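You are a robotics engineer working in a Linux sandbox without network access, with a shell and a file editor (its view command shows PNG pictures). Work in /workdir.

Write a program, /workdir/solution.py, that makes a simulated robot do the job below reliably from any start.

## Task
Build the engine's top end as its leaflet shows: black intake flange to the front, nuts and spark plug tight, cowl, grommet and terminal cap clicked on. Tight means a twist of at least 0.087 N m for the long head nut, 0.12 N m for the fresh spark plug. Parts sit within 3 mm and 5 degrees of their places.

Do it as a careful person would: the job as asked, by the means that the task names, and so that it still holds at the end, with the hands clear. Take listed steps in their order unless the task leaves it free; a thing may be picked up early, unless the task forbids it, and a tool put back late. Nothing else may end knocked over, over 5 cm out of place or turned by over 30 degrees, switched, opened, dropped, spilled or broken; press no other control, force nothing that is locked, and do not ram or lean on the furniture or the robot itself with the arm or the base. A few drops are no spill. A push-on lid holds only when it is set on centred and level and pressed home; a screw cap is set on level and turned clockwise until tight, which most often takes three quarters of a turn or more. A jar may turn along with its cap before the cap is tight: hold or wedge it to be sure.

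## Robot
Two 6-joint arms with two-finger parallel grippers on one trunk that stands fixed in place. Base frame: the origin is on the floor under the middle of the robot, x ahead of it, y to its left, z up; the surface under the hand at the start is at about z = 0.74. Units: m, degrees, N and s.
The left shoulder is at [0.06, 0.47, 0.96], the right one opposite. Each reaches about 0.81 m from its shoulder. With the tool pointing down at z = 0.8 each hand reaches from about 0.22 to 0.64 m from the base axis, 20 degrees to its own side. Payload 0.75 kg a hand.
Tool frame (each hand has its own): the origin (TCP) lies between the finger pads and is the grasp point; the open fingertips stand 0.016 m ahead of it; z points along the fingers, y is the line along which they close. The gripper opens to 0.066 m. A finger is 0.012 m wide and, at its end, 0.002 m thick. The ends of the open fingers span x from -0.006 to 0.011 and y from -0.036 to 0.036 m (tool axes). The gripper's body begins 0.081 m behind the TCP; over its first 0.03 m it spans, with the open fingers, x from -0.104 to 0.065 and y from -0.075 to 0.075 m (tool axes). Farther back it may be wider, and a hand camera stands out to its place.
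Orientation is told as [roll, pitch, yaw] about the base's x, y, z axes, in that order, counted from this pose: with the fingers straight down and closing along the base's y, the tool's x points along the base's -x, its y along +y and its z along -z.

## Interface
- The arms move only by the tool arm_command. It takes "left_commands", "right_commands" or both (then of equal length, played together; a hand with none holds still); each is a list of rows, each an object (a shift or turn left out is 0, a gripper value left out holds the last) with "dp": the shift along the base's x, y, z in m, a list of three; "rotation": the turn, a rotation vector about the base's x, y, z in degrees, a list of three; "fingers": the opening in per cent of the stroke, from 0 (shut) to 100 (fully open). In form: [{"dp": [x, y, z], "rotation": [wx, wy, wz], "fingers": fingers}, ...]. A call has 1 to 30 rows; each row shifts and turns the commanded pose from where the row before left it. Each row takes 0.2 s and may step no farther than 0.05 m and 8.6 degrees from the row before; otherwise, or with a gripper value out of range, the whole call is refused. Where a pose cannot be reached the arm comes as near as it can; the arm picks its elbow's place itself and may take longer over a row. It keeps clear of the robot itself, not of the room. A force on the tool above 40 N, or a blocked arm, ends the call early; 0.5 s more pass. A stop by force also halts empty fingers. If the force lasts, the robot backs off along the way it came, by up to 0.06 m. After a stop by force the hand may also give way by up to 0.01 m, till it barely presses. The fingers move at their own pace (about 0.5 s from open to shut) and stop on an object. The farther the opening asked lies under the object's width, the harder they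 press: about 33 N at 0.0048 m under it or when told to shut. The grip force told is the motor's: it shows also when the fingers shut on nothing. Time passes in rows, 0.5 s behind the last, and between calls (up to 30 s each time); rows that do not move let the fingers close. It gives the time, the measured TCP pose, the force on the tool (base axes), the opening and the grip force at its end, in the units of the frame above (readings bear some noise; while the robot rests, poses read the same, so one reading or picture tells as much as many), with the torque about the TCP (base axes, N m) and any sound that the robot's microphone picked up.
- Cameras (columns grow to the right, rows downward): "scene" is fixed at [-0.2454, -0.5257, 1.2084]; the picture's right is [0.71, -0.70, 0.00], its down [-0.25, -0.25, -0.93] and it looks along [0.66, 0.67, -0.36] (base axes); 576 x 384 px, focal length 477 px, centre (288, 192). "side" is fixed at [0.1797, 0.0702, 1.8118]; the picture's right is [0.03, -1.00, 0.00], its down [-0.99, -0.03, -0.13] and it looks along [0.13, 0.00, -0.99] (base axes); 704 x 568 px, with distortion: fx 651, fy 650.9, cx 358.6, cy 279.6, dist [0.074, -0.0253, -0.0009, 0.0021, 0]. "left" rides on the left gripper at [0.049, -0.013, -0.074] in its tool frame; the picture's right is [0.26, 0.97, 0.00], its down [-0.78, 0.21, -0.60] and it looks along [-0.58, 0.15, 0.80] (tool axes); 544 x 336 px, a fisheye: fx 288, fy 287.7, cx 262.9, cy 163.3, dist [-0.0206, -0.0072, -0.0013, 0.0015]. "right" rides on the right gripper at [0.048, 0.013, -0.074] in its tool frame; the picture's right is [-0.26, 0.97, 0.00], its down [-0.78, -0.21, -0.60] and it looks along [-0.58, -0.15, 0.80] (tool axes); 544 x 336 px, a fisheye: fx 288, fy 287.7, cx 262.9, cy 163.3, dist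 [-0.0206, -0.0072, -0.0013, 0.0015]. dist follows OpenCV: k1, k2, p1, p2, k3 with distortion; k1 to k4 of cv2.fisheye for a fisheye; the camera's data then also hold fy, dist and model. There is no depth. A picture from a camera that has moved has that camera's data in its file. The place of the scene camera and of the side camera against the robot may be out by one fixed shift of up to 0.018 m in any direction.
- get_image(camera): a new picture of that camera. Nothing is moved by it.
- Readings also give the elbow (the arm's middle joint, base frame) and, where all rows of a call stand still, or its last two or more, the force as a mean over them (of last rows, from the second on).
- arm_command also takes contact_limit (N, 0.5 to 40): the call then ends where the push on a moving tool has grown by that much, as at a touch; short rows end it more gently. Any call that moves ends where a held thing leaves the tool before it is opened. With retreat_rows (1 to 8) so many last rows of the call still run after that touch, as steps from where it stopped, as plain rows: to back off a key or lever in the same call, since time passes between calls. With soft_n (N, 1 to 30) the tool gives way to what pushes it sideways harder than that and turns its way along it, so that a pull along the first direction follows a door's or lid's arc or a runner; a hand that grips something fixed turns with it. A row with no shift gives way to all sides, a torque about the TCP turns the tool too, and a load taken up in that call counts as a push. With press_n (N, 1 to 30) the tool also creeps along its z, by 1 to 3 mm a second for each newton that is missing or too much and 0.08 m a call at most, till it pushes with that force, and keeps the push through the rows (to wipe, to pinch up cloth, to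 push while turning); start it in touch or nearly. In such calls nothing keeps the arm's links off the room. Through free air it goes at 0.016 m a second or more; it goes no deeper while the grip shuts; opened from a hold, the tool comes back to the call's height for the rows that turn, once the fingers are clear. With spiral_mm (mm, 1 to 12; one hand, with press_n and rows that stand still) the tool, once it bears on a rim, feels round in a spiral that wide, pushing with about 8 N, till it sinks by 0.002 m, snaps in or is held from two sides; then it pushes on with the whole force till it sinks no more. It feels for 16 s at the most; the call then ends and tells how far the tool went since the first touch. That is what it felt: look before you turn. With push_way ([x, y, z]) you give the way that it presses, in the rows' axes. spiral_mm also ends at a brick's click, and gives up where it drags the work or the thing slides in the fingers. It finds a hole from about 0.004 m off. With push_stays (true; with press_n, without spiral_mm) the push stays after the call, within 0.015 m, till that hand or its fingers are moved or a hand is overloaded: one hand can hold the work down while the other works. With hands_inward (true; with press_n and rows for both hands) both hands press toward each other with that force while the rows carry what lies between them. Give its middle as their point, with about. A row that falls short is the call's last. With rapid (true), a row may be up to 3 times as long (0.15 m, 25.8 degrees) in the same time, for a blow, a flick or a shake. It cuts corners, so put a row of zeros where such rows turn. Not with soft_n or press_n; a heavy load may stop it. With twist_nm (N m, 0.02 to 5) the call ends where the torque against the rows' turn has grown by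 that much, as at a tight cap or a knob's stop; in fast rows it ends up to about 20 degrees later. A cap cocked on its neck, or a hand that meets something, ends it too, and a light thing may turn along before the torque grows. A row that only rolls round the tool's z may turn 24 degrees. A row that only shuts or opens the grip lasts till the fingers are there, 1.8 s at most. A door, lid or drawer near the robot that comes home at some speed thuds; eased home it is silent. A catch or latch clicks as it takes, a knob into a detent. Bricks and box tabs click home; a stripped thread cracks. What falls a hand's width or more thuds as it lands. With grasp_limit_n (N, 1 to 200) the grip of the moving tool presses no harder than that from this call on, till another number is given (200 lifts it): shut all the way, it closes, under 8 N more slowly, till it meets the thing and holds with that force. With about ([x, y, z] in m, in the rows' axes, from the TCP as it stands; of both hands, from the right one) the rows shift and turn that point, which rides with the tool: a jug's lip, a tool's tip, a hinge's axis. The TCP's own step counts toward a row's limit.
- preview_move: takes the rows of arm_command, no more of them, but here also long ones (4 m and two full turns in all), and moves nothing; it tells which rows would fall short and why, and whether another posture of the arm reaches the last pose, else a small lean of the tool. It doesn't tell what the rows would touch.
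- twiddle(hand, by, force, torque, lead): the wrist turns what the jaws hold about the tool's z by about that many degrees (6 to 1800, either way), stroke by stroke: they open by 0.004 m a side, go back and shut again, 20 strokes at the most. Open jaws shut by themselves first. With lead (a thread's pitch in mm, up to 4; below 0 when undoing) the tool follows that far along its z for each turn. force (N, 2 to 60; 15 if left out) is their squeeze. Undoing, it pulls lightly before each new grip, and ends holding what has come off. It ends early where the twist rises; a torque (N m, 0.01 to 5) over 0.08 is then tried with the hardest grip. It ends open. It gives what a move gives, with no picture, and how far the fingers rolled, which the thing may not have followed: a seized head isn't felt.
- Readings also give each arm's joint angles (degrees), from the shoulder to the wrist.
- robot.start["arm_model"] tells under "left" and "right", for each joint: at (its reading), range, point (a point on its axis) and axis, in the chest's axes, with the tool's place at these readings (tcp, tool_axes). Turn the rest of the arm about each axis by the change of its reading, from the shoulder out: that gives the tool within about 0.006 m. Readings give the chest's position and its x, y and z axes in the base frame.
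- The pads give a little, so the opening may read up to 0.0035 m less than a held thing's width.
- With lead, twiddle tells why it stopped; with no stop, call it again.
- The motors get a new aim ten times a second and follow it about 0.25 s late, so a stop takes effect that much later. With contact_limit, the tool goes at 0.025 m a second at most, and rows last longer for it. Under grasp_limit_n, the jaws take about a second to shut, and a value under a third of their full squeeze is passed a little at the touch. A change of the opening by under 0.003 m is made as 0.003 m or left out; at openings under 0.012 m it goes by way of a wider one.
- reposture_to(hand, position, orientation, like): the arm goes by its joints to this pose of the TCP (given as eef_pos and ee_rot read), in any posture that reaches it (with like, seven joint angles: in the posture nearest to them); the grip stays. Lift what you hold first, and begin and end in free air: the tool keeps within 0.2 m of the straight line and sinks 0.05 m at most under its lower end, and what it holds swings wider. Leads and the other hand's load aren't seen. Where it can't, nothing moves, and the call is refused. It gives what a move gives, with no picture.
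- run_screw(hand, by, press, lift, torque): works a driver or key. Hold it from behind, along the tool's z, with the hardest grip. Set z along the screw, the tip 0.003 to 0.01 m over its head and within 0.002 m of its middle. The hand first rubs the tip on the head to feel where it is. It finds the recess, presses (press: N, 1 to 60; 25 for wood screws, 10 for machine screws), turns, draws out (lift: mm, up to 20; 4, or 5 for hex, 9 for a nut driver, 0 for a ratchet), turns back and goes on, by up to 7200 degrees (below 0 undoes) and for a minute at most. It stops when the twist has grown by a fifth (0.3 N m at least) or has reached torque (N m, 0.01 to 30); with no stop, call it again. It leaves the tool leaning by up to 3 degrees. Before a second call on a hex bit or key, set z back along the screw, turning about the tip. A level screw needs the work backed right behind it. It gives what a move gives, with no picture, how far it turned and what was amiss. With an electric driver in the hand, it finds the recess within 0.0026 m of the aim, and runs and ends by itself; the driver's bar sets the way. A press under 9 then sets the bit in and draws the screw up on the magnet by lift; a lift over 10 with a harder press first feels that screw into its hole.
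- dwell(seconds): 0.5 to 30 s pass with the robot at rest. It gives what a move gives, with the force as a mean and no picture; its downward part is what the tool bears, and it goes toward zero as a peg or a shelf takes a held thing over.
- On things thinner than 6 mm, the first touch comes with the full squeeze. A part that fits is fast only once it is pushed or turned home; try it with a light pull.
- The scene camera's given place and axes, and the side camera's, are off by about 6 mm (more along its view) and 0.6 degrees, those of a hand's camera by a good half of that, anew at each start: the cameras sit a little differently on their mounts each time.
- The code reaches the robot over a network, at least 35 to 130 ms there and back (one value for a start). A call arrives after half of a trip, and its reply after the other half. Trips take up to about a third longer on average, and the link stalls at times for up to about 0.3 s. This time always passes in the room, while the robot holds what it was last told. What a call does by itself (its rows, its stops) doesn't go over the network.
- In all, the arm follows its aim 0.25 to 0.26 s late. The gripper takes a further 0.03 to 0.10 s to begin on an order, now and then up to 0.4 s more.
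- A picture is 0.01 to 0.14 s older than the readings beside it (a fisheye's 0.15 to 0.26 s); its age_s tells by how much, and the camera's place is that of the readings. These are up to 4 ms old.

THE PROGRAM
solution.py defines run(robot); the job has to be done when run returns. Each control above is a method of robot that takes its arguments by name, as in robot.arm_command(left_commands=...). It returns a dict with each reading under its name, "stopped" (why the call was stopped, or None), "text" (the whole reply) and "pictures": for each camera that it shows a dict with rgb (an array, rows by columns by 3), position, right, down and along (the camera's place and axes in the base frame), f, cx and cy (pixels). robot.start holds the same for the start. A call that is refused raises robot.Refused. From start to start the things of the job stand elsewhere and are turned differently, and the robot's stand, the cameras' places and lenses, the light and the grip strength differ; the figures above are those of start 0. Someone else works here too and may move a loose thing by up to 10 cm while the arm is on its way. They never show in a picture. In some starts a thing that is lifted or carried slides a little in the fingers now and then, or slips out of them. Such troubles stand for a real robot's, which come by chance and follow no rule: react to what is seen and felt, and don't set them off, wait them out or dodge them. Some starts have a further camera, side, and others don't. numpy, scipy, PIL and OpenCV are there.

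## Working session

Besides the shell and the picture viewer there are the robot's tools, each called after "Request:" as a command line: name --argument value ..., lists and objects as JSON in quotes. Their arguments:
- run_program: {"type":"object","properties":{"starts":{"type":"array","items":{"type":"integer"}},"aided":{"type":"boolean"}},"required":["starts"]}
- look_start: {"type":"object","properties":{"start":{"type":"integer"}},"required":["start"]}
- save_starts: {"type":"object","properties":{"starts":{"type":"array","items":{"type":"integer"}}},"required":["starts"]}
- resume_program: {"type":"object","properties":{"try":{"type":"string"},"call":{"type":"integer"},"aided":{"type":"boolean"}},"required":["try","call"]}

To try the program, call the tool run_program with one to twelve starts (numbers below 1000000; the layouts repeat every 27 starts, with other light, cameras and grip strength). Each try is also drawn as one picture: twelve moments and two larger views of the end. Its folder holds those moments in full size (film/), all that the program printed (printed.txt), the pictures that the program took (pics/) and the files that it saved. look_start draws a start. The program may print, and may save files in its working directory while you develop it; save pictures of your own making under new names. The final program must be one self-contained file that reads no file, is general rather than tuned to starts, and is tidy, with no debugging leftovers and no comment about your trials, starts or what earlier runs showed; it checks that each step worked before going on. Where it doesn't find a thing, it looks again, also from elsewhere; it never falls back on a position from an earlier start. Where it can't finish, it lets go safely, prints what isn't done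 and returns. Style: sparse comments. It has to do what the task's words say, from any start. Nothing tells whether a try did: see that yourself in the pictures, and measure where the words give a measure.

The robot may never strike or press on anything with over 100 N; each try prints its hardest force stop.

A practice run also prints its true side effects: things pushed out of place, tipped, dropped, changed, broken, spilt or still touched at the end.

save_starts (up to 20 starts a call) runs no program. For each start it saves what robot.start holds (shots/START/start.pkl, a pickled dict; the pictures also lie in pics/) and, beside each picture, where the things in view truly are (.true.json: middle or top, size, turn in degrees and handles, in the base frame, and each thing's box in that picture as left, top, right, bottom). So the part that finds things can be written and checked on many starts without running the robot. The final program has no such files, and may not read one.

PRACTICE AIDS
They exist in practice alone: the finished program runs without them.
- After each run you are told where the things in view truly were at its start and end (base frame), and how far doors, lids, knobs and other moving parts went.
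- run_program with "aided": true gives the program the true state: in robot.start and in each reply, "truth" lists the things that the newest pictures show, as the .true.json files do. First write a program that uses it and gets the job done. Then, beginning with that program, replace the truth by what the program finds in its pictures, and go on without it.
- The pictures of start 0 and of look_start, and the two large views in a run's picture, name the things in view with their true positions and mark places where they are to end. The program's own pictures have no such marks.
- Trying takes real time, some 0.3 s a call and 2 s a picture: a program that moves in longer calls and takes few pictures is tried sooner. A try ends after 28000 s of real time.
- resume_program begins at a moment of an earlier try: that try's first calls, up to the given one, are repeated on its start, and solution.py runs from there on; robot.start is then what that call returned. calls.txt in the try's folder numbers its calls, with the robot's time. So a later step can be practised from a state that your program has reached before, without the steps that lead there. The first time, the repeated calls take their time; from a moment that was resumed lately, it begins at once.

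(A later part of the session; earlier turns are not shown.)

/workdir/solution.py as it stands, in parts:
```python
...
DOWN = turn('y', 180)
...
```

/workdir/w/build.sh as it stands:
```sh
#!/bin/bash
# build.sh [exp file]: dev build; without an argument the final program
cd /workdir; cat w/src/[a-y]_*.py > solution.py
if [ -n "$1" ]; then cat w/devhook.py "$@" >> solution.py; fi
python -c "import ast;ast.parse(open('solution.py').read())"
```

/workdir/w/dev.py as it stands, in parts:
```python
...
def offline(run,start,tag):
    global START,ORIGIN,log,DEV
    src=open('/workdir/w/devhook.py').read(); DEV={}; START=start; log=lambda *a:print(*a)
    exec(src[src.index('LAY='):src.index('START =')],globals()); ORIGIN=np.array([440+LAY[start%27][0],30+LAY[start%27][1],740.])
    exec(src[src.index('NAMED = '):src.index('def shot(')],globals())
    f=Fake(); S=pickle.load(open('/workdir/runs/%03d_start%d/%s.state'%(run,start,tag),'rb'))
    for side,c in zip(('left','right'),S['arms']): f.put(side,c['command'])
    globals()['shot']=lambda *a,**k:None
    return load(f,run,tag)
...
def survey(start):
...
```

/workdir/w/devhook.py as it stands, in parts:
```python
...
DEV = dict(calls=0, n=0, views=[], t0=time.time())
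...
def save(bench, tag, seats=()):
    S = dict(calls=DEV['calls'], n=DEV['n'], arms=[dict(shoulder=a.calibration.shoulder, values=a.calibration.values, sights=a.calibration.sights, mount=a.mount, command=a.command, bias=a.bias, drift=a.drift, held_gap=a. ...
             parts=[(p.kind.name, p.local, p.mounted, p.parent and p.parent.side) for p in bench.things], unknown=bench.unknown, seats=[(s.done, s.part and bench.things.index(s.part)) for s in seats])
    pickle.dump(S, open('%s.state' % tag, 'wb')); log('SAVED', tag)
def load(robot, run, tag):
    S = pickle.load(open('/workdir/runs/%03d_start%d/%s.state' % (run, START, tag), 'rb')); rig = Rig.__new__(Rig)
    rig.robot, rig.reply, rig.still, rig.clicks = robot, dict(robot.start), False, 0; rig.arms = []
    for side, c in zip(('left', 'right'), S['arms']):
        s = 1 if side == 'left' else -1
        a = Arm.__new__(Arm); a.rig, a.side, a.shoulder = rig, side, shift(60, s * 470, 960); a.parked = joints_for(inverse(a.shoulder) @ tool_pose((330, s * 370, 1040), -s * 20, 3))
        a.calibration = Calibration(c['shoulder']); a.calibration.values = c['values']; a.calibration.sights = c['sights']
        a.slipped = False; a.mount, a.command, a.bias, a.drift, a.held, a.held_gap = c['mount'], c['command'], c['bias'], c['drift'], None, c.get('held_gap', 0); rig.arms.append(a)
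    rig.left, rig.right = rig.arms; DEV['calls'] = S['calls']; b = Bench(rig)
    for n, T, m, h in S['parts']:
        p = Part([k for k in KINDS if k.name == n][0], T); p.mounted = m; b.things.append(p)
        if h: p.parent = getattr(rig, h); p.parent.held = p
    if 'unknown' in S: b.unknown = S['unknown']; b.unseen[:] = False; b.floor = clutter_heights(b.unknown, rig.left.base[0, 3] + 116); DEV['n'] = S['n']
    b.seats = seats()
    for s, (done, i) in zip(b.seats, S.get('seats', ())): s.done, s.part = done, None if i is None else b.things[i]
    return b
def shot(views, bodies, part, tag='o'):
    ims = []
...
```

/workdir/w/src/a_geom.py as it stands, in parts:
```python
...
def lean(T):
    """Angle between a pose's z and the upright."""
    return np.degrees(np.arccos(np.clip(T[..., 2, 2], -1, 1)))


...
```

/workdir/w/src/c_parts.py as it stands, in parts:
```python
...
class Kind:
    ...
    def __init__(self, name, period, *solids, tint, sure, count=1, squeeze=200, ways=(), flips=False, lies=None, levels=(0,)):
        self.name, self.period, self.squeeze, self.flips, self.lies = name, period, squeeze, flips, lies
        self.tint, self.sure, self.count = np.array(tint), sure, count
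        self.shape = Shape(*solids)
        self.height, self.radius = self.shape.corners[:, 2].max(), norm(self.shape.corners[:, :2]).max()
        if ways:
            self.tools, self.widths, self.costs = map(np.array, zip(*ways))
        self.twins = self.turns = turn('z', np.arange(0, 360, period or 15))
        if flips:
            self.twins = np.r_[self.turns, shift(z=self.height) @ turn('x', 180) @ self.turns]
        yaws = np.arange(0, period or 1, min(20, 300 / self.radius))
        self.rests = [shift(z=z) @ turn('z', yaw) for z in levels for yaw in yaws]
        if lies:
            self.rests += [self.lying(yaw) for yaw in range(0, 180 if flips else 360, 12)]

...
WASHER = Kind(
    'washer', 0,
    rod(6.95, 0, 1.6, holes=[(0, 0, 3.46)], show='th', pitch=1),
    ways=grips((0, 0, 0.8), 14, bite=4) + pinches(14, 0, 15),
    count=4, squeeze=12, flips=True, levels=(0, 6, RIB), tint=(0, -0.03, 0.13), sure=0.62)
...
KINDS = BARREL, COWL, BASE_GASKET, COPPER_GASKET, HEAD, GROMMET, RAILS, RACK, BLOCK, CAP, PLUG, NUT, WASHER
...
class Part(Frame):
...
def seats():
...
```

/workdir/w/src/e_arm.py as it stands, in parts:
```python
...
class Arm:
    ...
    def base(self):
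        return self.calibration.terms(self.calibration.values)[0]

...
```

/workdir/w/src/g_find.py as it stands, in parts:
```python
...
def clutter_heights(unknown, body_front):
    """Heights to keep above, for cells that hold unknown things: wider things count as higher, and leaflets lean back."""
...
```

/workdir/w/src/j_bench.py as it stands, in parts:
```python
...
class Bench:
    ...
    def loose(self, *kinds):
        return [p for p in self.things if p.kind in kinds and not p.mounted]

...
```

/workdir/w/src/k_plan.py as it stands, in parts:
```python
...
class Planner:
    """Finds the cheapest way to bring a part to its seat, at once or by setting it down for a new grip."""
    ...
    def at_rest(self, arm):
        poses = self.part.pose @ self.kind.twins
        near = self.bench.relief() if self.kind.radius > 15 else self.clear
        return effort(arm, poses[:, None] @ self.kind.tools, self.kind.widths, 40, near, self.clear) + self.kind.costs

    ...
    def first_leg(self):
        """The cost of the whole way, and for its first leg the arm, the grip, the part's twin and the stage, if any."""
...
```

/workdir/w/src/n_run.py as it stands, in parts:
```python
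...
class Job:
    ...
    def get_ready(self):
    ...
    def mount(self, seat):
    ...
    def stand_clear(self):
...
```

```bash
cd /workdir; cat w/src/m_hands.py w/src/n_run.py
```

```text
# ---------------------------------------------------------------- handling

def probes(part):
    """Points round a held part's foot, in the hand's frame."""
    return carry(part.local, np.c_[circle(min(part.kind.radius, 28), count=4), np.zeros(4)])


def slides_of(part):
    """A held part's pose in the hand, and the poses that it may have slid to."""
    pivot = shift(*TIP - [0, 0, 3])
    yield part.local
    if part.kind.period == 60:
        yield from part.local @ turn('z', [30, 15, -15])
    yield from pivot @ turn('y', [10, -10, 22, -22, 36, -36]) @ inverse(pivot) @ part.local
    yield from (shift(x, 0, z) @ part.local for x, z in circle(4.5, count=6))


def measure(arm, watcher, anchors):
    """Finds the hand against the anchors, and the held part in the hand."""
    part, own = arm.held, arm.look()
    views = [own] + ([watcher.look()] if watcher else [])
    part.parent, fingers = own.hand, Frame(np.eye(4), hand_shape(own.gap), own.hand)
    free = {view.hand: (view.hand.local, spread(0.25, 0.8)) for view in views}
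    known = [(view, body) for view in views for body in anchors] + [(view, fingers) for view in views[1:]]
    refine(known, free, [fingers, part], (7, 5, 4, 3, 2, 1.5))
    pairs, loose, best = [(view, part) for view in views], spread([2, 5, 2], [1.5, 0.7, 1.5]), (-1, None, None)
    before = part.local
    for guess in list(slides_of(part)):
        part.local = guess
        support = share(refine(pairs, {part: (guess, loose)}, anchors + [fingers], (7, 5, 4, 3, 2, 1.5, 1.5))[0])
        if support > best[0] + 0.03:
            best = support, guess, part.local
        if best[0] > part.kind.sure + 0.2:
            break
    part.local, free[part] = best[2], (best[1], loose)
    support = refine(known + pairs, free, [fingers], (3, 2, 1.5, 1.5))[0]
    shot(views, [part, fingers] + anchors, part)
    log('measure', ' '.join('%.2f/%d' % support[k] for k in pairs), 'anchors', ' '.join('%.2f' % share({k: v for k, v in support.items() if k[0] is w and k[1] is not part} or {0: (0, 0)}) for w in views), 'hand', offset(own.hand.local, free[own.hand][0]).round(1), 'grip', offset(part.local, before).round(1), 'at', part.pose[:3, 3].round(1), 'lean %.1f gap %.1f' % (lean(part.pose), own.gap), 'F', arm.reading('force').round(), error_of(part))
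    part.parent = arm
    for view in views:
        view.arm.trust(view)
    if share({pair: support[pair] for pair in pairs}) < 0.7 * part.kind.sure:
        part.local = before
        raise Trouble(f'the {part.kind.name} does not show in the fingers')


def lift(arm, height):
    """Straight up as far as the arm reaches."""
    path = arm.line(shift(z=height) @ arm.hand)
    arm.follow(path[np.cumprod(joint_margin(path) > -3) > 0])


def release(arm):
    part = arm.held
    arm.relax()
    part.local, part.parent, arm.held = part.pose, None, None
    arm.fingers(arm.gap + 9)
    lift(arm, max(carry(part.pose, part.shape.corners)[:, 2].max() - carry(arm.hand, TIP)[2], 0) + 16)


def pick(bench, arm, part, way, views):
    kind, relief = part.kind, bench.relief()
    grasp, width = kind.tools[way], kind.widths[way]
    T = part.pose @ grasp
    rise = max(relief.reach_depth(arm, arm.calibration.joints(T), 6), carry(part.pose, part.shape.corners)[:, 2].max() - carry(T, TIP)[2]) + 12
    travel(arm, arm.calibration.joints(shift(z=rise) @ T), relief)
    view, around = arm.look(), neighbours(bench.bodies(), part.middle)
    fit(part, views + [view], around, spread(2, 1.5))
    support, count = refine([(view, part)], {}, around, (1.5,))[0][view, part]
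    log('last look %.2f/%d' % (support, count), offset(view.hand.local, arm.hand).round(1), error_of(part))
    if support < 0.6 * kind.sure and count > 15 and not part.doubted:
        shot([view], [part], part)
        part.doubted = True
        raise Trouble(f'the {kind.name} seems to have moved')
    arm.trust(view)
    T = part.pose @ grasp
    pinch = 2.0 * (kind.height < 3 and bench.relief([part]).depth(carry(T, finger_skin(width, 4)) - [0, 0, 1], 0) > 0)
    arm.fingers(width + 8)
    for _ in range(4):
        arm.steer(shift(z=4.5) @ T)
        arm.home_in(shift(z=4.5) @ T, TIP[None], 0.7, tries=5)
        arm.steer(shift(z=-pinch) @ T)
        miss = carry(arm.hand, TIP) - carry(T, TIP)
        log('at grasp', miss.round(1), 'pinch', pinch, 'F', arm.reading('force').round())
        if norm(miss[:2]) < 1.3 and -2 - pinch < miss[2] < 1 - pinch / 2:
            break
    arm.fingers(width - 4 if kind is GROMMET else 0, kind.squeeze)
    log('gap %.1f for' % arm.gap, width, 'force', arm.reading('grip_force'))
    if abs(arm.gap - width + 1.5) > 3.5:
        arm.fingers(width + 8)
        lift(arm, rise)
        raise Trouble(f'the fingers missed the {kind.name}')
    on_engine = part.foot > DECK - 10
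    part.local = inverse(arm.hand) @ part.pose
    part.local[1, 3] = inverse(grasp)[1, 3]
    part.parent, part.doubted, arm.held, arm.held_gap = arm, False, part, arm.gap
    lift(arm, bench.relief().depth(part.pose[None, :3, 3], 30) + 12 if on_engine else rise + 8)


def set_down(bench, arm, goal, look=True):
    part = arm.held
    travel(arm, arm.calibration.joints(shift(z=22) @ goal @ inverse(part.local)), bench.relief())
    if look:
        measure(arm, None, neighbours(bench.bodies(), goal[:3, 3], 110))
    T = goal @ inverse(part.local)
    arm.steer(shift(z=4) @ T)
    arm.home_in(shift(z=4) @ T, probes(part), 0.7, tries=5)
    arm.steer(shift(z=-0.7) @ T)
    log('set down', offset(part.pose, goal).round(1), 'F', arm.reading('force').round())
    release(arm)
    part.local = shift(*(part.middle - carry(goal, [0, 0, part.kind.height / 2]))[:2]) @ goal


def watch(bench, arm, poses):
    """Puts the other arm where its camera has a good view of the held part as this arm brings it to these poses."""
    part, watcher, relief = arm.held, bench.rig.other(arm), bench.relief()
    target = carry(poses[0], [0, 0, min(part.kind.height / 2, 8)])
    views, grid = camera_poses(watcher, target, [170, 200, 240], np.arange(10, 61, 10),
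                               heading(target - watcher.base[:3, 3]) + np.arange(-60, 61, 15), [-40, 0, 40])
    Q, hand = watcher.calibration.joints(views), poses[0] @ inverse(part.local)
    ok = np.flatnonzero(joint_margin(Q) > 4)
    for pose in poses:
        ok = ok[apart(watcher, Q[ok], arm, arm.calibration.joints(pose @ inverse(part.local))) > 15] if len(ok) else ok
    ok = ok[relief.reach_depth(watcher, Q[ok], 10) == 0] if len(ok) else ok
    if not len(ok):
        return None
    own = unit(target - carry(hand, arm.mount[:3, 3]))
    blockers = [Frame(hand, hand_shape(arm.gap))] + bench.stack()
    points = carry(poses[0], part.shape.edges[::len(part.shape.edges) // 60 + 1, :3])
    cost = {}
    for i in ok:
        if tuple(grid[i, :3]) not in cost:
            eye = carry(views[i], watcher.mount[:3, 3])
            cost[tuple(grid[i, :3])] = (100 * np.any([hidden(body, points, eye) for body in blockers], 0).mean()
                                        + 40 * (unit(target - eye) @ own) ** 2 + 0.15 * grid[i, 0] + 0.4 * abs(grid[i, 1] - 28))
    best = min(ok, key=lambda i: cost[tuple(grid[i, :3])] + 0.1 * abs(grid[i, 3]))
    log('watch', grid[best].round(), round(cost[tuple(grid[best, :3])]))
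    travel(watcher, Q[best], relief)
    return watcher


def swing(arm, pose, tool, start, end):
    """Joint readings that carry the tool clockwise round a part's axis, from one angle to another."""
    angles = np.linspace(start, end, int(abs(end - start) / 7.6) + 2)[1:]
    path = arm.joints(pose @ turn('z', -angles) @ tool)
    if joint_margin(path).min() < -6:
        raise Trouble(f'the {arm.side} arm cannot turn that far')
    return list(path)


def lower(bench, arm, seat, goal):
    """Brings the held part over its seat and threads it down to where it can be let go. Gives the arm that watched."""
    part, stack, end = arm.held, bench.stack(), seat.z + seat.drop

    def at(z, aside=(0, 0)):
        return shift(*aside, z - goal[2, 3]) @ goal

    def descend(z):
        while part.foot > z + 2:
            stop = part.foot - (part.foot - z) / np.ceil((part.foot - z) / 30)
            arm.steer(at(stop) @ inverse(part.local), step=10)
            measure(arm, watcher, stack)
            if part.foot > stop + 5:
                raise Trouble(f'the {part.kind.name} sticks on its way down')
            if stop < z + 1:
                break

    watcher = watch(bench, arm, [at(seat.gates[0][0] + 8), at(seat.clear + 16), goal] + [goal @ turn('z', -60)] * bool(seat.lead))
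    travel(arm, arm.calibration.joints(at(seat.clear + 16) @ inverse(part.local)), bench.relief())
    measure(arm, watcher, stack)
    for top, bottom in seat.gates:
        descend(top + 7)
        for k in range(8):
            hover = at(top + 2.3, 0.3 * np.sqrt(k) * np.array([np.cos(2.4 * k), np.sin(2.4 * k)])) @ inverse(part.local)
            arm.steer(hover)
            if top == seat.gates[0][0]:
                arm.home_in(hover, probes(part), 0.5, 1.2, tries=8)
            log('hover', offset(part.pose, at(top)).round(1))
            arm.steer(shift(z=bottom - part.foot) @ arm.hand, step=10)
            if seat.lead:
                arm.follow(swing(arm, at(bottom + 1), inverse(part.local), 0, 60))
            measure(arm, watcher, stack)
            if (top - part.foot > min((top - end) / 2, 2.5) and norm((part.pose - goal)[:2, 3]) < 2.5
                    and lean(part.pose) < (25 if part.kind is WASHER else 7)):
                break
            lift(arm, top + 5 - part.foot)
        else:
            raise Trouble(f'the {part.kind.name} does not go on')
    if not seat.lead:
        descend(end)
    return watcher


def best_tool(bench, part, place, tools, widths, costs, stroke=False):
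    """The arm, the turn about a place and the tool that suit best for working on a mounted part."""
    relief, options = bench.relief([part]), []
    for arm in bench.rig.arms:
        cost = effort(arm, place @ EVERY_15[:, None] @ tools, widths, 30, relief, relief) + costs
        cost = over_a_stroke(cost) if stroke else cost
        options.append((cost.min(), arm, *np.unravel_index(cost.argmin(), cost.shape)))
    cost, arm, i, way = min(options, key=lambda option: option[0])
    log('best tool', arm.side, round(cost), 'yaw', 15 * i, 'tilt %.0f' % lean(tools[way] @ DOWN))
    if np.isinf(cost):
        raise Trouble(f'no arm can work on the {part.kind.name}')
    return arm, EVERY_15[i], way


def approach(bench, arm, T):
    """Brings the empty hand over T and finds it there against the engine."""
    bench.park(bench.rig.other(arm))
    arm.fingers(WIDE)
    relief = bench.relief()
    travel(arm, arm.calibration.joints(shift(z=relief.reach_depth(arm, arm.calibration.joints(T), 6) + 14) @ T), relief)
    view = arm.look()
    before = view.hand.local
    bench.learn(view)
    log('approach', offset(view.hand.local, before).round(1))


def tighten(bench, seat):
    """Runs a nut or plug down in strokes of a sixth of a turn. Once it is tight, the fingers ride up on its corners."""
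    part, kind = seat.part, seat.kind
    flats = kind.widths[0]
    ways = kind.widths == flats
    z, tools = min(part.foot, seat.z + seat.drop), kind.tools[ways]
    arm, yaw, way = best_tool(bench, part, seat.pose, tools, kind.widths[ways] + 2, kind.costs[ways], stroke=True)
    tool, opening = tools[way], flats + 9.5

    def place():
        return shift(z=z - seat.z) @ seat.pose @ yaw
    middle = place() @ turn('z', -30) @ tool
    approach(bench, arm, middle)
    arm.fingers(opening)
    arm.steer(middle)
    arm.follow(swing(arm, place(), tool, 30, 0))
    narrowest, stalls, gaps = flats - 0.3, 0, []
    for stroke in range(int(6 * seat.drop / seat.lead) + 30):
        arm.resync(arm.joints(place() @ tool))
        pause = 53 if stroke % 2 else 23
        arm.follow([0] + swing(arm, place(), tool, 0, pause), grasp_limit_n=FIRM[kind] if stalls else 12)
        gap = arm.gap
        arm.follow(swing(arm, place(), tool, pause, 60) + [opening] + swing(arm, place(), tool, 60, 0))
        gaps.append(gap)
        stalls += gap > narrowest + 0.055 * flats
        narrowest, z = min(narrowest, gap), max(z - seat.lead / 6, seat.z)
        if stalls == 4 or gap < flats - 3:
            break
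    log('strokes', len(gaps), ' '.join('%.1f' % g for g in gaps))
    lift(arm, kind.height + 10)
    part.local = place()
    return stalls == 4


def press_home(bench, seat, limit):
    """Presses on the top of a part with both fingertips."""
    part, gap = seat.part, PRESS_GAP[seat.kind]
    corner, tilts = TIP + [4.7, 0, 0], np.arange(12, 61, 6)
    tools = tool_pose((0, 0, part.kind.height), 0, tilts) @ shift(*-corner)
    place = shift(*part.pose[:3, 3])
    arm, yaw, way = best_tool(bench, part, place, tools, np.full(len(tools), gap - 7), 0.5 * tilts)
    T = place @ yaw @ tools[way]
    approach(bench, arm, T)
    arm.fingers(gap)
    arm.steer(shift(z=4) @ T)
    arm.home_in(shift(z=4) @ T, corner[None], 0.6)
    arm.steer(shift(z=-1) @ T)
    for _ in range(16):
        force, miss = arm.reading('force'), carry(arm.hand, corner) - carry(T, corner)
        log('press', miss.round(1), force.round(), bench.rig.clicks)
        if force[2] > limit or miss[2] < -9 or not arm.shove(corner, np.r_[0.4 * force[:2], -3.5]):
            break
    arm.relax()
    lift(arm, 30)


FIRM = {NUT: 26, PLUG: 20}
PRESS_GAP = {COWL: 30.7, GROMMET: 27.5, CAP: 3.0}


# ---------------------------------------------------------------- the job

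class Job:
    def __init__(self, robot):
        self.rig = Rig(robot)
        self.bench, self.seats = Bench(self.rig), seats()

    def get_ready(self):
        for arm in self.rig.arms:
            arm.reset(arm.parked)
        for arm in self.rig.arms:
            if not (any(fit_fingers(arm) for _ in range(3)) and find_engine(arm, self.bench.engine) and calibrate(arm, self.bench.engine)):
                raise Trouble(f'the {arm.side} camera could not find the engine')
            self.bench.park(arm)
        self.bench.survey(Bench.WHOLE)

    def deliver(self, seat):
        """Takes a part one leg of its way: to a place for a new grip, or to its seat."""
        bench, kind = self.bench, seat.kind
        planners = [Planner(bench, part, seat) for part in bench.find(kind)]
        if not planners:
            raise Missing(f'the {kind.name} cannot be found')
        planner = min(planners, key=lambda p: min(p.at_rest(arm).min() for arm in self.rig.arms) - 100 * p.part.staged)
        part, looked = planner.part, {}
        cost, arm, way, twin, stage = planner.first_leg()
        while arm not in looked:
            looked[arm] = bench.examine(arm, part)
            cost, arm, way, twin, stage = planner.first_leg()
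        if np.isinf(cost):
            raise Trouble(f'no arm can take the {kind.name}')
        bench.park(self.rig.other(arm))
        part.local = part.local @ twin
        pick(bench, arm, part, way, looked[arm])
        grip = inverse(part.local)[None], kind.widths[[way]]
        if stage is not None:
            set_down(bench, arm, stage[planner.at_stage(arm, stage, *grip).argmin()])
            part.staged = True
            return
        poses, cost = planner.at_seat(arm, *grip)
        watcher = lower(bench, arm, seat, poses[cost.argmin()])
        release(arm)
        seat.part, part.mounted = part, True
        arm.fingers(WIDE)
        self.check(seat, [arm.look()] + ([watcher.look()] if watcher else []))

    def close_looks(self, seat):
        """A picture of the seat from each arm."""
        views, relief = [], self.bench.relief()
        for arm in self.rig.arms:
            self.bench.park(self.rig.other(arm))
            arm.fingers(WIDE)
            views.append(self.bench.vantage(arm, seat.pose[:3, 3] + [0, 0, 5], 130 + seat.kind.radius, 35, 0, relief))
        return [view for view in views if view]

    def check(self, seat, views):
        """Finds the seat's part in the views. Where it is not on its seat, it counts as loose again or as lost."""
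        part, kind, stack = seat.part, seat.kind, self.bench.stack()
        anchors = [body for body in stack if body is not part]
        refine([(view, body) for view in views for body in anchors], {view.hand: (view.hand.local, spread(0.25, 0.8)) for view in views}, stack)
        level = seat.pose @ turn('z', heading(part.pose[:, 0]))
        guesses = [level, part.pose] + [shift(z=z) @ level for z in (2, seat.drop)]
        if seat.lead:
            guesses = [guess @ turn('z', yaw) for guess in guesses for yaw in (0, 20, 40)]
        best = -1, None
        for guess in guesses:
            part.local = guess
            support = share(refine([(view, part) for view in views], {part: (guess, spread([1.5, 1.5, 5], 1))}, stack)[0])
            best = (support, part.local) if support > best[0] + 0.02 else best
        support, part.local = best
        shot(views, stack, part)
        miss = part.pose[:3, 3] - seat.pose[:3, 3]
        log('check', kind.name, '%.2f' % support, miss.round(1), 'lean %.1f yaw %.0f' % (lean(part.pose), heading(part.pose[:, 0])), error_of(part))
        seen = support > 0.7 * kind.sure
        if not (seen and norm(miss[:2]) < 3 and miss[2] < seat.drop + 2.5 and lean(part.pose) < (25 if kind.height < 3 else 7)):
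            seat.part, part.mounted = None, False
            if not seen:
                self.bench.forget(part)
            raise Trouble(f'the {kind.name} is not on its seat')
        return miss[2]

    def secure(self, seat):
        """Tightens the seat's part or clicks it on, where it needs that. True once it holds."""
        if seat.lead:
            tight = tighten(self.bench, seat)
            return self.check(seat, self.close_looks(seat)) < 1.2 and tight
        if seat.kind in PRESS_GAP:
            for limit in 27, 34:
                press_home(self.bench, seat, limit)
                if self.rig.clicks > seat.clicks:
                    break
            self.check(seat, self.close_looks(seat))
            if self.rig.clicks == seat.clicks:
                seat.part.mounted, seat.part = False, None
                return False
        return True

    def free_hands(self, seat):
        """After trouble: sets down what is still held, or writes it off as lost."""
        for arm in self.rig.arms:
            part = arm.held
            if part and not arm.slipped:
                if norm(part.pose[:2, 3]) < 50:
                    lift(arm, max(seat.clear + 14 - part.foot, 5))
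                planner, grip = Planner(self.bench, part, seat), (inverse(part.local)[None], np.array([arm.gap]))
                poses = np.concatenate(list(planner.stages()) or [part.pose[None]])
                cost = planner.at_stage(arm, poses, *grip)[:, 0] + 0.02 * norm(poses[:, :2, 3] - part.pose[:2, 3])
                set_down(self.bench, arm, poses[cost.argmin()], look=False)
            elif part:
                part.local, part.parent, arm.held, arm.slipped = part.pose, None, None, False
                arm.fingers(arm.held_gap + 8)
                lift(arm, 30)
                if norm((part.pose - seat.pose)[:2, 3]) < 8:
                    part.local = shift(z=seat.drop) @ seat.pose @ turn('z', heading(part.pose[:, 0]))
                    seat.part, part.mounted = part, True
                    self.check(seat, self.close_looks(seat))
                else:
                    self.bench.forget(part)

    def mount(self, seat):
        below = [s.part for s in self.seats if s.done and s.kind is CENTRED_ON.get(seat.kind)]
        if below:
            seat.pose[:2, 3] = below[0].pose[:2, 3]
        for _ in range(14):
            try:
                self.free_hands(seat)
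                if seat.part is None:
                    seat.clicks = self.rig.clicks
                    self.deliver(seat)
                if seat.part and self.secure(seat):
                    seat.done = True
                    return
            except Missing:
                raise
            except Trouble as trouble:
                log('TROUBLE', trouble)
                print(f'Trying again: {trouble}.')
        raise Trouble(f'the {seat.kind.name} could not be fitted')

    def stand_clear(self):
        seat = next((seat for seat in self.seats if not seat.done), self.seats[-1])
        for step in [lambda: self.free_hands(seat)] * 2 + [lambda arm=arm: self.bench.park(arm) for arm in self.rig.arms]:
            try:
                step()
            except Trouble as trouble:
                print(f'While standing clear: {trouble}.')


CENTRED_ON = {PLUG: HEAD, COWL: HEAD, GROMMET: COWL, CAP: PLUG}


def run(robot):
    job = Job(robot)
    try:
        job.get_ready()
        for seat in job.seats:
            job.mount(seat)
    except Trouble as trouble:
        print(f'Stopped: {trouble}.')
    job.stand_clear()
    left = [seat.kind.name for seat in job.seats if not seat.done]
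    print('Not done: ' + ', '.join(left) + '.' if left else 'The top end is built.')
```

View /workdir/start0/pics/000_side.png

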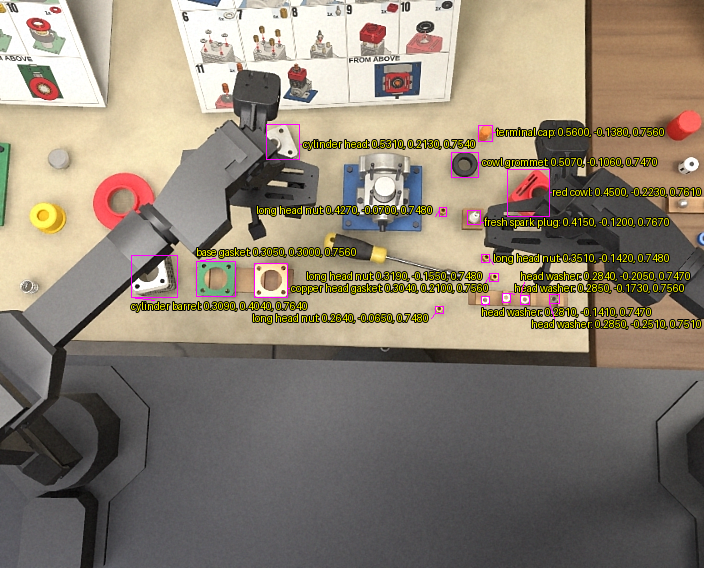

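View /workdir/start0/pics/000_scene.png

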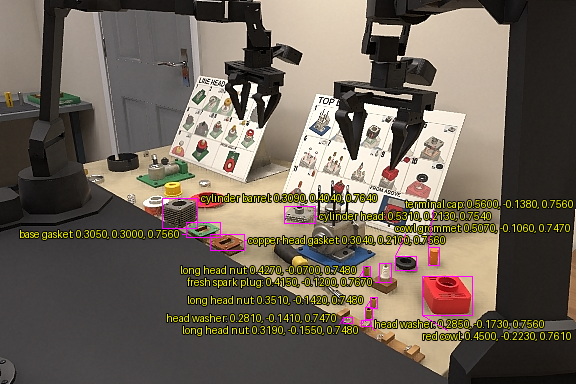

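```bash
cd /workdir; cat w/u4.py; cat w/lg.sh; cat w/sh.py; cat w/tr.py; tail -30 /tmp/a.log | cut -c1-260; ls /tmp/det*; ls runs | tail -5; df -h . | tail -1
```

```text
exec(open('w/dev.py').read())
cv2.setNumThreads(1)
for s in map(int,sys.argv[1:]):
    b,V=survey(s); t=time.time(); truth=b.things; b.things=[]; log=lambda *a:None
    b.take_in(V,np.min([norm(GROUND - spot) for spot in b.WHOLE], 0) < 140); out=''
    for q in truth+[Part(RACK, shift(-155, -225)), Part(BLOCK, shift(-25, -150)), Part(RAILS, shift(-135, 225))]:
        c=[p for p in b.things if p.kind is q.kind]; p=min(c,key=lambda p:norm(q.middle-p.middle)) if c else None
        if p is None or norm(q.middle-p.middle)>3.5 or abs(min(lean(p.pose),180-lean(p.pose))-lean(q.pose))>15: out+=' | %s %s %s'%(q.kind.name,q.middle.round(),'none' if p is None else '%s lean %.0f/%.0f'%((p.middle-q.middle).round(),lean(p.pose),lean(q.pose)))
    print(s,len(b.things),'%.0fs'%(time.time()-t),out,flush=True)
    pickle.dump(([(p.kind.name,p.local) for p in b.things],b.unknown),open('/tmp/det%d.pkl'%s,'wb'))
#!/bin/bash
# lg.sh [run] [start]: log of a run, squeezed
cd /workdir; if [ -n "$1" ]; then d=$(ls -d runs/$(printf %03d $1)_start${2:-*} | head -1); else d=$(ls -dt runs/* | head -1); fi; echo $d
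sed -E 's/\.0\]/]/g; s/([0-9]\.[0-9]{2})[0-9]+/\1/g; s/ +/ /g; s/\[ /[/g; s/ \]/]/g; s/np.float64//g' $d/log.txt | cut -c1-240
import sys,glob,cv2
sys.path.insert(0,'/workdir/w')
from mont import mont
# sh.py run start [cols scale] [indices]
run,start=int(sys.argv[1]),sys.argv[2]; cols=int(sys.argv[3]) if len(sys.argv)>3 else 4; sc=float(sys.argv[4]) if len(sys.argv)>4 else .8
d='/workdir/runs/%03d_start%s/'%(run,start); fs=[]
for a in sys.argv[5:]:
    k='v' if a[0]=='v' else 'o'; a=a.lstrip('vo'); r=a.split('-')
    for i in range(int(r[0]),int(r[-1])+1): fs+=glob.glob(d+'%s%04d.%s'%(k,i,'jpg' if k=='o' else 'png'))
fs=fs or sorted(glob.glob(d+'o*.jpg'))
ims=[cv2.imread(f)[::-1,::-1].copy() if f.endswith('png') else cv2.imread(f) for f in fs]
mont(ims,cols,'/workdir/w/m.png',sc,[f[-8:-4] if f.endswith('png') else '' for f in fs]); print(len(fs))
import json,glob,os
def truth(i):
    T={}
    for c in ['side','scene','left','right']:
        f='shots/%d/pics/000_%s.true.json'%(i,c)
        if not os.path.exists(f): continue
        for t in json.load(open(f))['things']:
            T[(t['name'],tuple(t['centre']))]=t
    return sorted(T.values(),key=lambda t:t['name'])
108 19 55s 
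109 19 53s 
110 19 55s  | washer [-155. -203.   16.] [  3. -32.  -5.] lean 31/0 | washer [-152. -235.    7.] [-0. -0.  4.] lean 31/0
111 19 55s 
112 19 60s 
113 19 58s 
114 19 54s  | washer [-152. -190.    7.] [-1. -0.  4.] lean 30/0 | washer [-155. -276.    7.] [-1. -0.  4.] lean 31/0
115 19 56s 
116 19 60s 
117 19 58s 
118 19 53s 
119 19 54s  | spark plug [ -25. -150.   27.] [ 2.  0. -3.] lean 0/0
120 19 57s 
/tmp/det.log
/tmp/det108.pkl
/tmp/det109.pkl
/tmp/det110.pkl
/tmp/det111.pkl
/tmp/det112.pkl
/tmp/det113.pkl
/tmp/det114.pkl
/tmp/det115.pkl
/tmp/det116.pkl
/tmp/det117.pkl
/tmp/det118.pkl
/tmp/det119.pkl
/tmp/det120.pkl
/tmp/det121.pkl
/tmp/det122.pkl
/tmp/det123.pkl
/tmp/det124.pkl
/tmp/det125.pkl
/tmp/det126.pkl
/tmp/det127.pkl
/tmp/det128.pkl
/tmp/det129.pkl
/tmp/det130.pkl
/tmp/det131.pkl
/tmp/det132.pkl
/tmp/det133.pkl
/tmp/det134.pkl
036_start130
036_start131
036_start132
036_start133
036_start134
/dev/vda        252G  3.5G   78G   5% /
```

```bash
cd /workdir; cat /tmp/b.log | cut -c1-260; cat > w/p1.py <<'EOF'
exec(open('w/dev.py').read())
cv2.setNumThreads(1)
def bench_of(s):
    b,V=survey(s); truth=b.things
    things,unknown=pickle.load(open('/tmp/det%d.pkl'%s,'rb'))
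    K={k.name:k for k in KINDS}
    b.things=[Part(K[n],T) for n,T in things if n!='washer']+[p for p in truth if p.kind is WASHER]
    b.unknown=unknown; b.unseen[:]=False; b.floor=clutter_heights(b.unknown,b.rig.left.base[0,3]+116)
    return b
if __name__=='__main__':
  for s in map(int,sys.argv[1:]):
    b=bench_of(s); out=[]; t=time.time()
    for seat in seats():
        L=[]
        log=lambda *a:L.append(a)
        pl=[Planner(b,p,seat) for p in b.loose(seat.kind)]
        p=min(pl,key=lambda p:min(p.at_rest(a).min() for a in b.rig.arms))
        c,arm,way,tw,stage=p.first_leg()
        out.append('%s %s%.0f(%.0f)t%.0f%s'%(seat.kind.name.split()[0][:4],arm.side[0].upper(),c,p.at_rest(arm)[:,way].min(),lean(seat.kind.tools[way]@DOWN),'' if stage is None else 'S'))
        p.part.local=seat.pose; p.part.mounted=True
    print(s-108,'%.0fs'%(time.time()-t),' '.join(out),flush=True)
EOF
export OMP_NUM_THREADS=1; timeout 500 python w/p1.py 108 109
```

```text
122 19 50s 
123 19 57s 
124 19 50s  | washer [-155. -203.   16.] [-0. 44.  0.] lean 7/0
125 19 61s  | washer [-156. -190.    7.] [-1. -2.  4.] lean 37/0
126 19 49s 
127 19 54s 
128 19 62s  | washer [-154. -234.    7.] [-1. -1.  4.] lean 34/0
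129 19 57s 
130 19 58s 
131 19 54s 
132 19 53s 
133 19 57s 
134 19 52s Traceback (most recent call last):
  File "/workdir/w/p1.py", line 18, in <module>
    c,arm,way,tw,stage=p.first_leg()
                       ~~~~~~~~~~~^^
  File "/workdir/w/src/k_plan.py", line 83, in first_leg
    end = np.array([self.at_seat(arm, kind.tools, kind.widths)[1].min(0) for arm in arms])
                    ~~~~~~~~~~~~^^^^^^^^^^^^^^^^^^^^^^^^^^^^^^
  File "/workdir/w/src/k_plan.py", line 44, in at_seat
    near = Relief(bench.bodies([self.part]) + [Part(self.kind, pose)] * (self.kind.radius > 15), bench.floor)
                                              ~~~~~~~~~~~~~~~~~~~~~~~~^~~~~~~~~~~~~~~~~~~~~~~~~
TypeError: can't multiply sequence by non-int of type 'numpy.bool'
```

```bash
cd /workdir; sed -i 's/self.height, self.radius = self.shape.corners\[:, 2\].max(), norm(self.shape.corners\[:, :2\]).max()/self.height, self.radius = float(self.shape.corners[:, 2].max()), float(norm(self.shape.corners[:, :2]).max())/' w/src/c_parts.py
export OMP_NUM_THREADS=1; timeout 500 python w/p1.py 108 109
```

```text
0 33s base L10(7)t6 barr L8(7)t12 copp L4(3)t6 head L2(2)t6 wash R12(12)t30 wash R45(45)t12 wash R67(53)t18 wash R86(84)t36 nut R15(14)t36 nut R8(7)t18 nut L8(7)t6 nut R25(24)t30 spar R10(9)t24 cowl R11(9)t24 grom R8(7)t24 term R7(7)t24
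1 32s base L10(7)t6 barr L9(6)t12 copp L6(3)t6 head L4(4)t12 wash R16(16)t30 wash R5(5)t12 wash R22(12)t30 wash R53(46)t18 nut R15(14)t36 nut R7(6)t18 nut R69(36)t66 nut R96(75)t66 spar R12(9)t24 cowl R12(11)t30 grom R8(7)t24 term R9(9)t24
```

```bash
cd /workdir; export OMP_NUM_THREADS=1; (python w/p1.py $(seq 110 121) > /tmp/p1a.log 2>&1 &) ; (python w/p1.py $(seq 122 134) > /tmp/p1b.log 2>&1 &)
cat > w/full.py <<'EOF'


RESUME = os.path.exists('/workdir/w/resume.txt') and open('/workdir/w/resume.txt').read().split()
UPTO = 16
_deliver, _secure = Job.deliver, Job.secure
def deliver(self, seat):
    DEV['k'] = DEV.get('k', 0) + 1
    log('=== deliver', self.seats.index(seat), seat.kind.name, 't=%.0f' % self.rig.reply['time_s'], 'real %.0f' % (time.time() - DEV['t0']))
    save(self.bench, 'c%d' % DEV['calls'], self.seats); return _deliver(self, seat)
def secure(self, seat):
    if seat.lead or seat.kind in PRESS_GAP: save(self.bench, 'c%d' % DEV['calls'], self.seats)
    return _secure(self, seat)
Job.deliver, Job.secure = deliver, secure
def run(robot):
    try:
        if RESUME and robot.start['time_s'] > 1:
            job = Job.__new__(Job); job.bench = load(robot, int(RESUME[0]), RESUME[1]); job.rig, job.seats = job.bench.rig, job.bench.seats
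        else:
            job = Job(robot); job.get_ready()
        try:
            for seat in job.seats[:UPTO]:
                if not seat.done: job.mount(seat)
        except Trouble as trouble:
            log('STOPPED', trouble); print('Stopped:', trouble)
        job.stand_clear()
        print('done', sum(s.done for s in job.seats), 't=%.0f' % job.rig.reply['time_s'], 'real %.0f' % (time.time() - DEV['t0']))
    except Exception:
        log(traceback.format_exc()); print(traceback.format_exc()[-700:])
EOF
python - <<'EOF'
import re
s=open('/workdir/w/devhook.py').read()
s=s.replace("unknown=bench.unknown, seats=[(s.done, s.part and bench.things.index(s.part)) for s in seats])","unknown=bench.unknown, seats=[(s.done, s.part and bench.things.index(s.part)) for s in seats], staged=[p.staged for p in bench.things], last_seen={k.name: v for k, v in bench.last_seen.items()})")
s=s.replace("    b.seats = seats()\n","    b.seats = seats()\n    for p, f in zip(b.things, S.get('staged', ())): p.staged = f\n    b.last_seen = {k: S['last_seen'][k.name] for k in KINDS if k.name in S.get('last_seen', {})}\n")
s=s.replace("pickle.dump(S, open('%s.state' % tag, 'wb')); log('SAVED', tag)","pickle.dump(S, open('%s.state' % tag, 'wb'))")
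open('/workdir/w/devhook.py','w').write(s)
EOF
rm -f w/resume.txt; w/build.sh w/full.py; python -m pyflakes solution.py 2>&1 | head; cat runs/036_start130/calls.txt | head -20
```

```text
python3.13: No module named pyflakes
1 1.8 s reposture_to
2 3.3 s reposture_to
3 4.3 s arm_command
4 5.3 s dwell
5 5.4 s get_image
6 6.6 s arm_command
7 7.7 s dwell
8 7.7 s get_image
9 8.9 s arm_command
10 11.3 s arm_command
11 12.4 s dwell
12 12.4 s get_image
13 13.9 s arm_command
14 15.0 s dwell
15 15.1 s get_image
16 16.5 s arm_command
17 17.6 s dwell
18 17.6 s get_image
19 19.9 s arm_command
20 21.0 s dwell
```

Request:
run_program --starts '[135]' --aided true

```text
start 135: the program ran to its end; ended at 3369 s after 2390 calls; force stops 9, the hardest at 65 N; side effects: top end nut0 is still touched; picture: runs/037_start135/film.png
truly, at the start (base frame, m): base gasket middle [0.305, 0.3, 0.756], turned -90.0 degrees; cylinder barrel middle [0.309, 0.404, 0.764], turned -166.0 degrees; copper head gasket middle [0.304, 0.21, 0.756], turned -88.0 degrees; cylinder head middle [0.531, 0.213, 0.754], turned 114.0 degrees; head washer middle [0.281, -0.141, 0.747], turned -85.0 degrees; head washer middle [0.285, -0.173, 0.756], turned -90.0 degrees; head washer middle [0.284, -0.205, 0.747], turned -88.0 degrees; head washer middle [0.285, -0.251, 0.751], turned -88.0 degrees; long head nut middle [0.427, -0.07, 0.748], turned -81.0 degrees; long head nut middle [0.264, -0.065, 0.748], turned -127.0 degrees; long head nut middle [0.351, -0.142, 0.748], turned -102.0 degrees; long head nut middle [0.319, -0.155, 0.748], turned -92.0 degrees; fresh spark plug middle [0.415, -0.12, 0.767], turned -90.0 degrees; red cowl middle [0.45, -0.223, 0.761], turned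 48.0 degrees; cowl grommet middle [0.507, -0.106, 0.747], turned -97.0 degrees; terminal cap middle [0.56, -0.138, 0.756], turned -68.0 degrees
truly, at the end (base frame, m): base gasket middle [0.44, 0.03, 0.823], turned 90.0 degrees; cylinder barrel middle [0.437, 0.03, 0.848], turned -90.0 degrees; copper head gasket middle [0.44, 0.03, 0.872], turned 180.0 degrees; cylinder head middle [0.44, 0.03, 0.887], turned 90.0 degrees; head washer middle [0.46, 0.01, 0.888], turned 33.0 degrees; head washer middle [0.46, 0.05, 0.887], turned 6.0 degrees; head washer middle [0.42, 0.01, 0.888], turned -116.0 degrees; head washer middle [0.42, 0.05, 0.888], turned -112.0 degrees; long head nut middle [0.316, -0.359, 1.002], turned -91.0 degrees; long head nut middle [0.42, 0.01, 0.902], turned 123.0 degrees; long head nut middle [0.46, 0.05, 0.896], turned 81.0 degrees; long head nut middle [0.307, -0.139, 0.745], turned -120.0 degrees; fresh spark plug middle [0.415, -0.12, 0.767], turned -90.0 degrees; red cowl middle [0.45, -0.223, 0.761], turned 48.0 degrees; cowl grommet middle [0.507, -0.106, 0.747], turned -97.0 degrees; terminal cap middle [0.56, -0.138, 0.756], turned -68.0 degrees
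Trying again: the right arm cannot reach that far.
Trying again: the washer slipped from the fingers.
Trying again: the washer slipped from the fingers.
Trying again: the washer does not go on.
Trying again: the fingers missed the washer.
Trying again: the washer is no longer where it was.
Trying again: the washer seems to have moved.
Trying again: the fingers missed the washer.
Trying again: the washer is no longer where it was.
Trying again: the fingers missed the washer.
Trying again: the fingers missed the washer.
Trying again: the fingers missed the washer.
Trying again: the fingers missed the washer.
Trying again: the washer slipped from the fingers.
Trying again: the fingers missed the washer.
Trying again: the washer sticks on its way down.
Trying again: the washer sticks on its way down.
Trying again: the washer slipped from the fingers.
Trying again: the washer does not show in the fingers.
Trying again: the washer slipped from the fingers.
Trying again: the washer slipped from the fingers.
Trying again: the washer slipped from the fingers.
Trying again: the washer slipped from the fingers.
Trying again: the left arm cannot reach that far.
Trying again: the washer slipped from the fingers.
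Trying again: the left arm cannot reach that far.
Trying again: the washer slipped from the fingers.
Trying again: the washer slipped from the fingers.
Trying again: the nut is no longer where it was.
Trying again: the right arm was stopped on its way.
Trying again: the nut slipped from the fingers.
Trying again: the nut sticks on its way down.
Trying again: the fingers missed the nut.
Trying again: the right arm was stopped on its way.
Trying again: the right arm was stopped on its way.
Trying again: the right arm was stopped on its way.
Trying again: the right arm was stopped on its way.
Trying again: the right arm was stopped on its way.
Trying again: the right arm was stopped on its way.
Trying again: the right arm was stopped on its way.
Trying again: the right arm was stopped on its way.
Trying again: the right arm was stopped on its way.
Stopped: the nut could not be fitted
While standing clear: the right arm was stopped on its way.
While standing clear: the right arm was stopped on its way.
done 9 t=3369 real 4456
```

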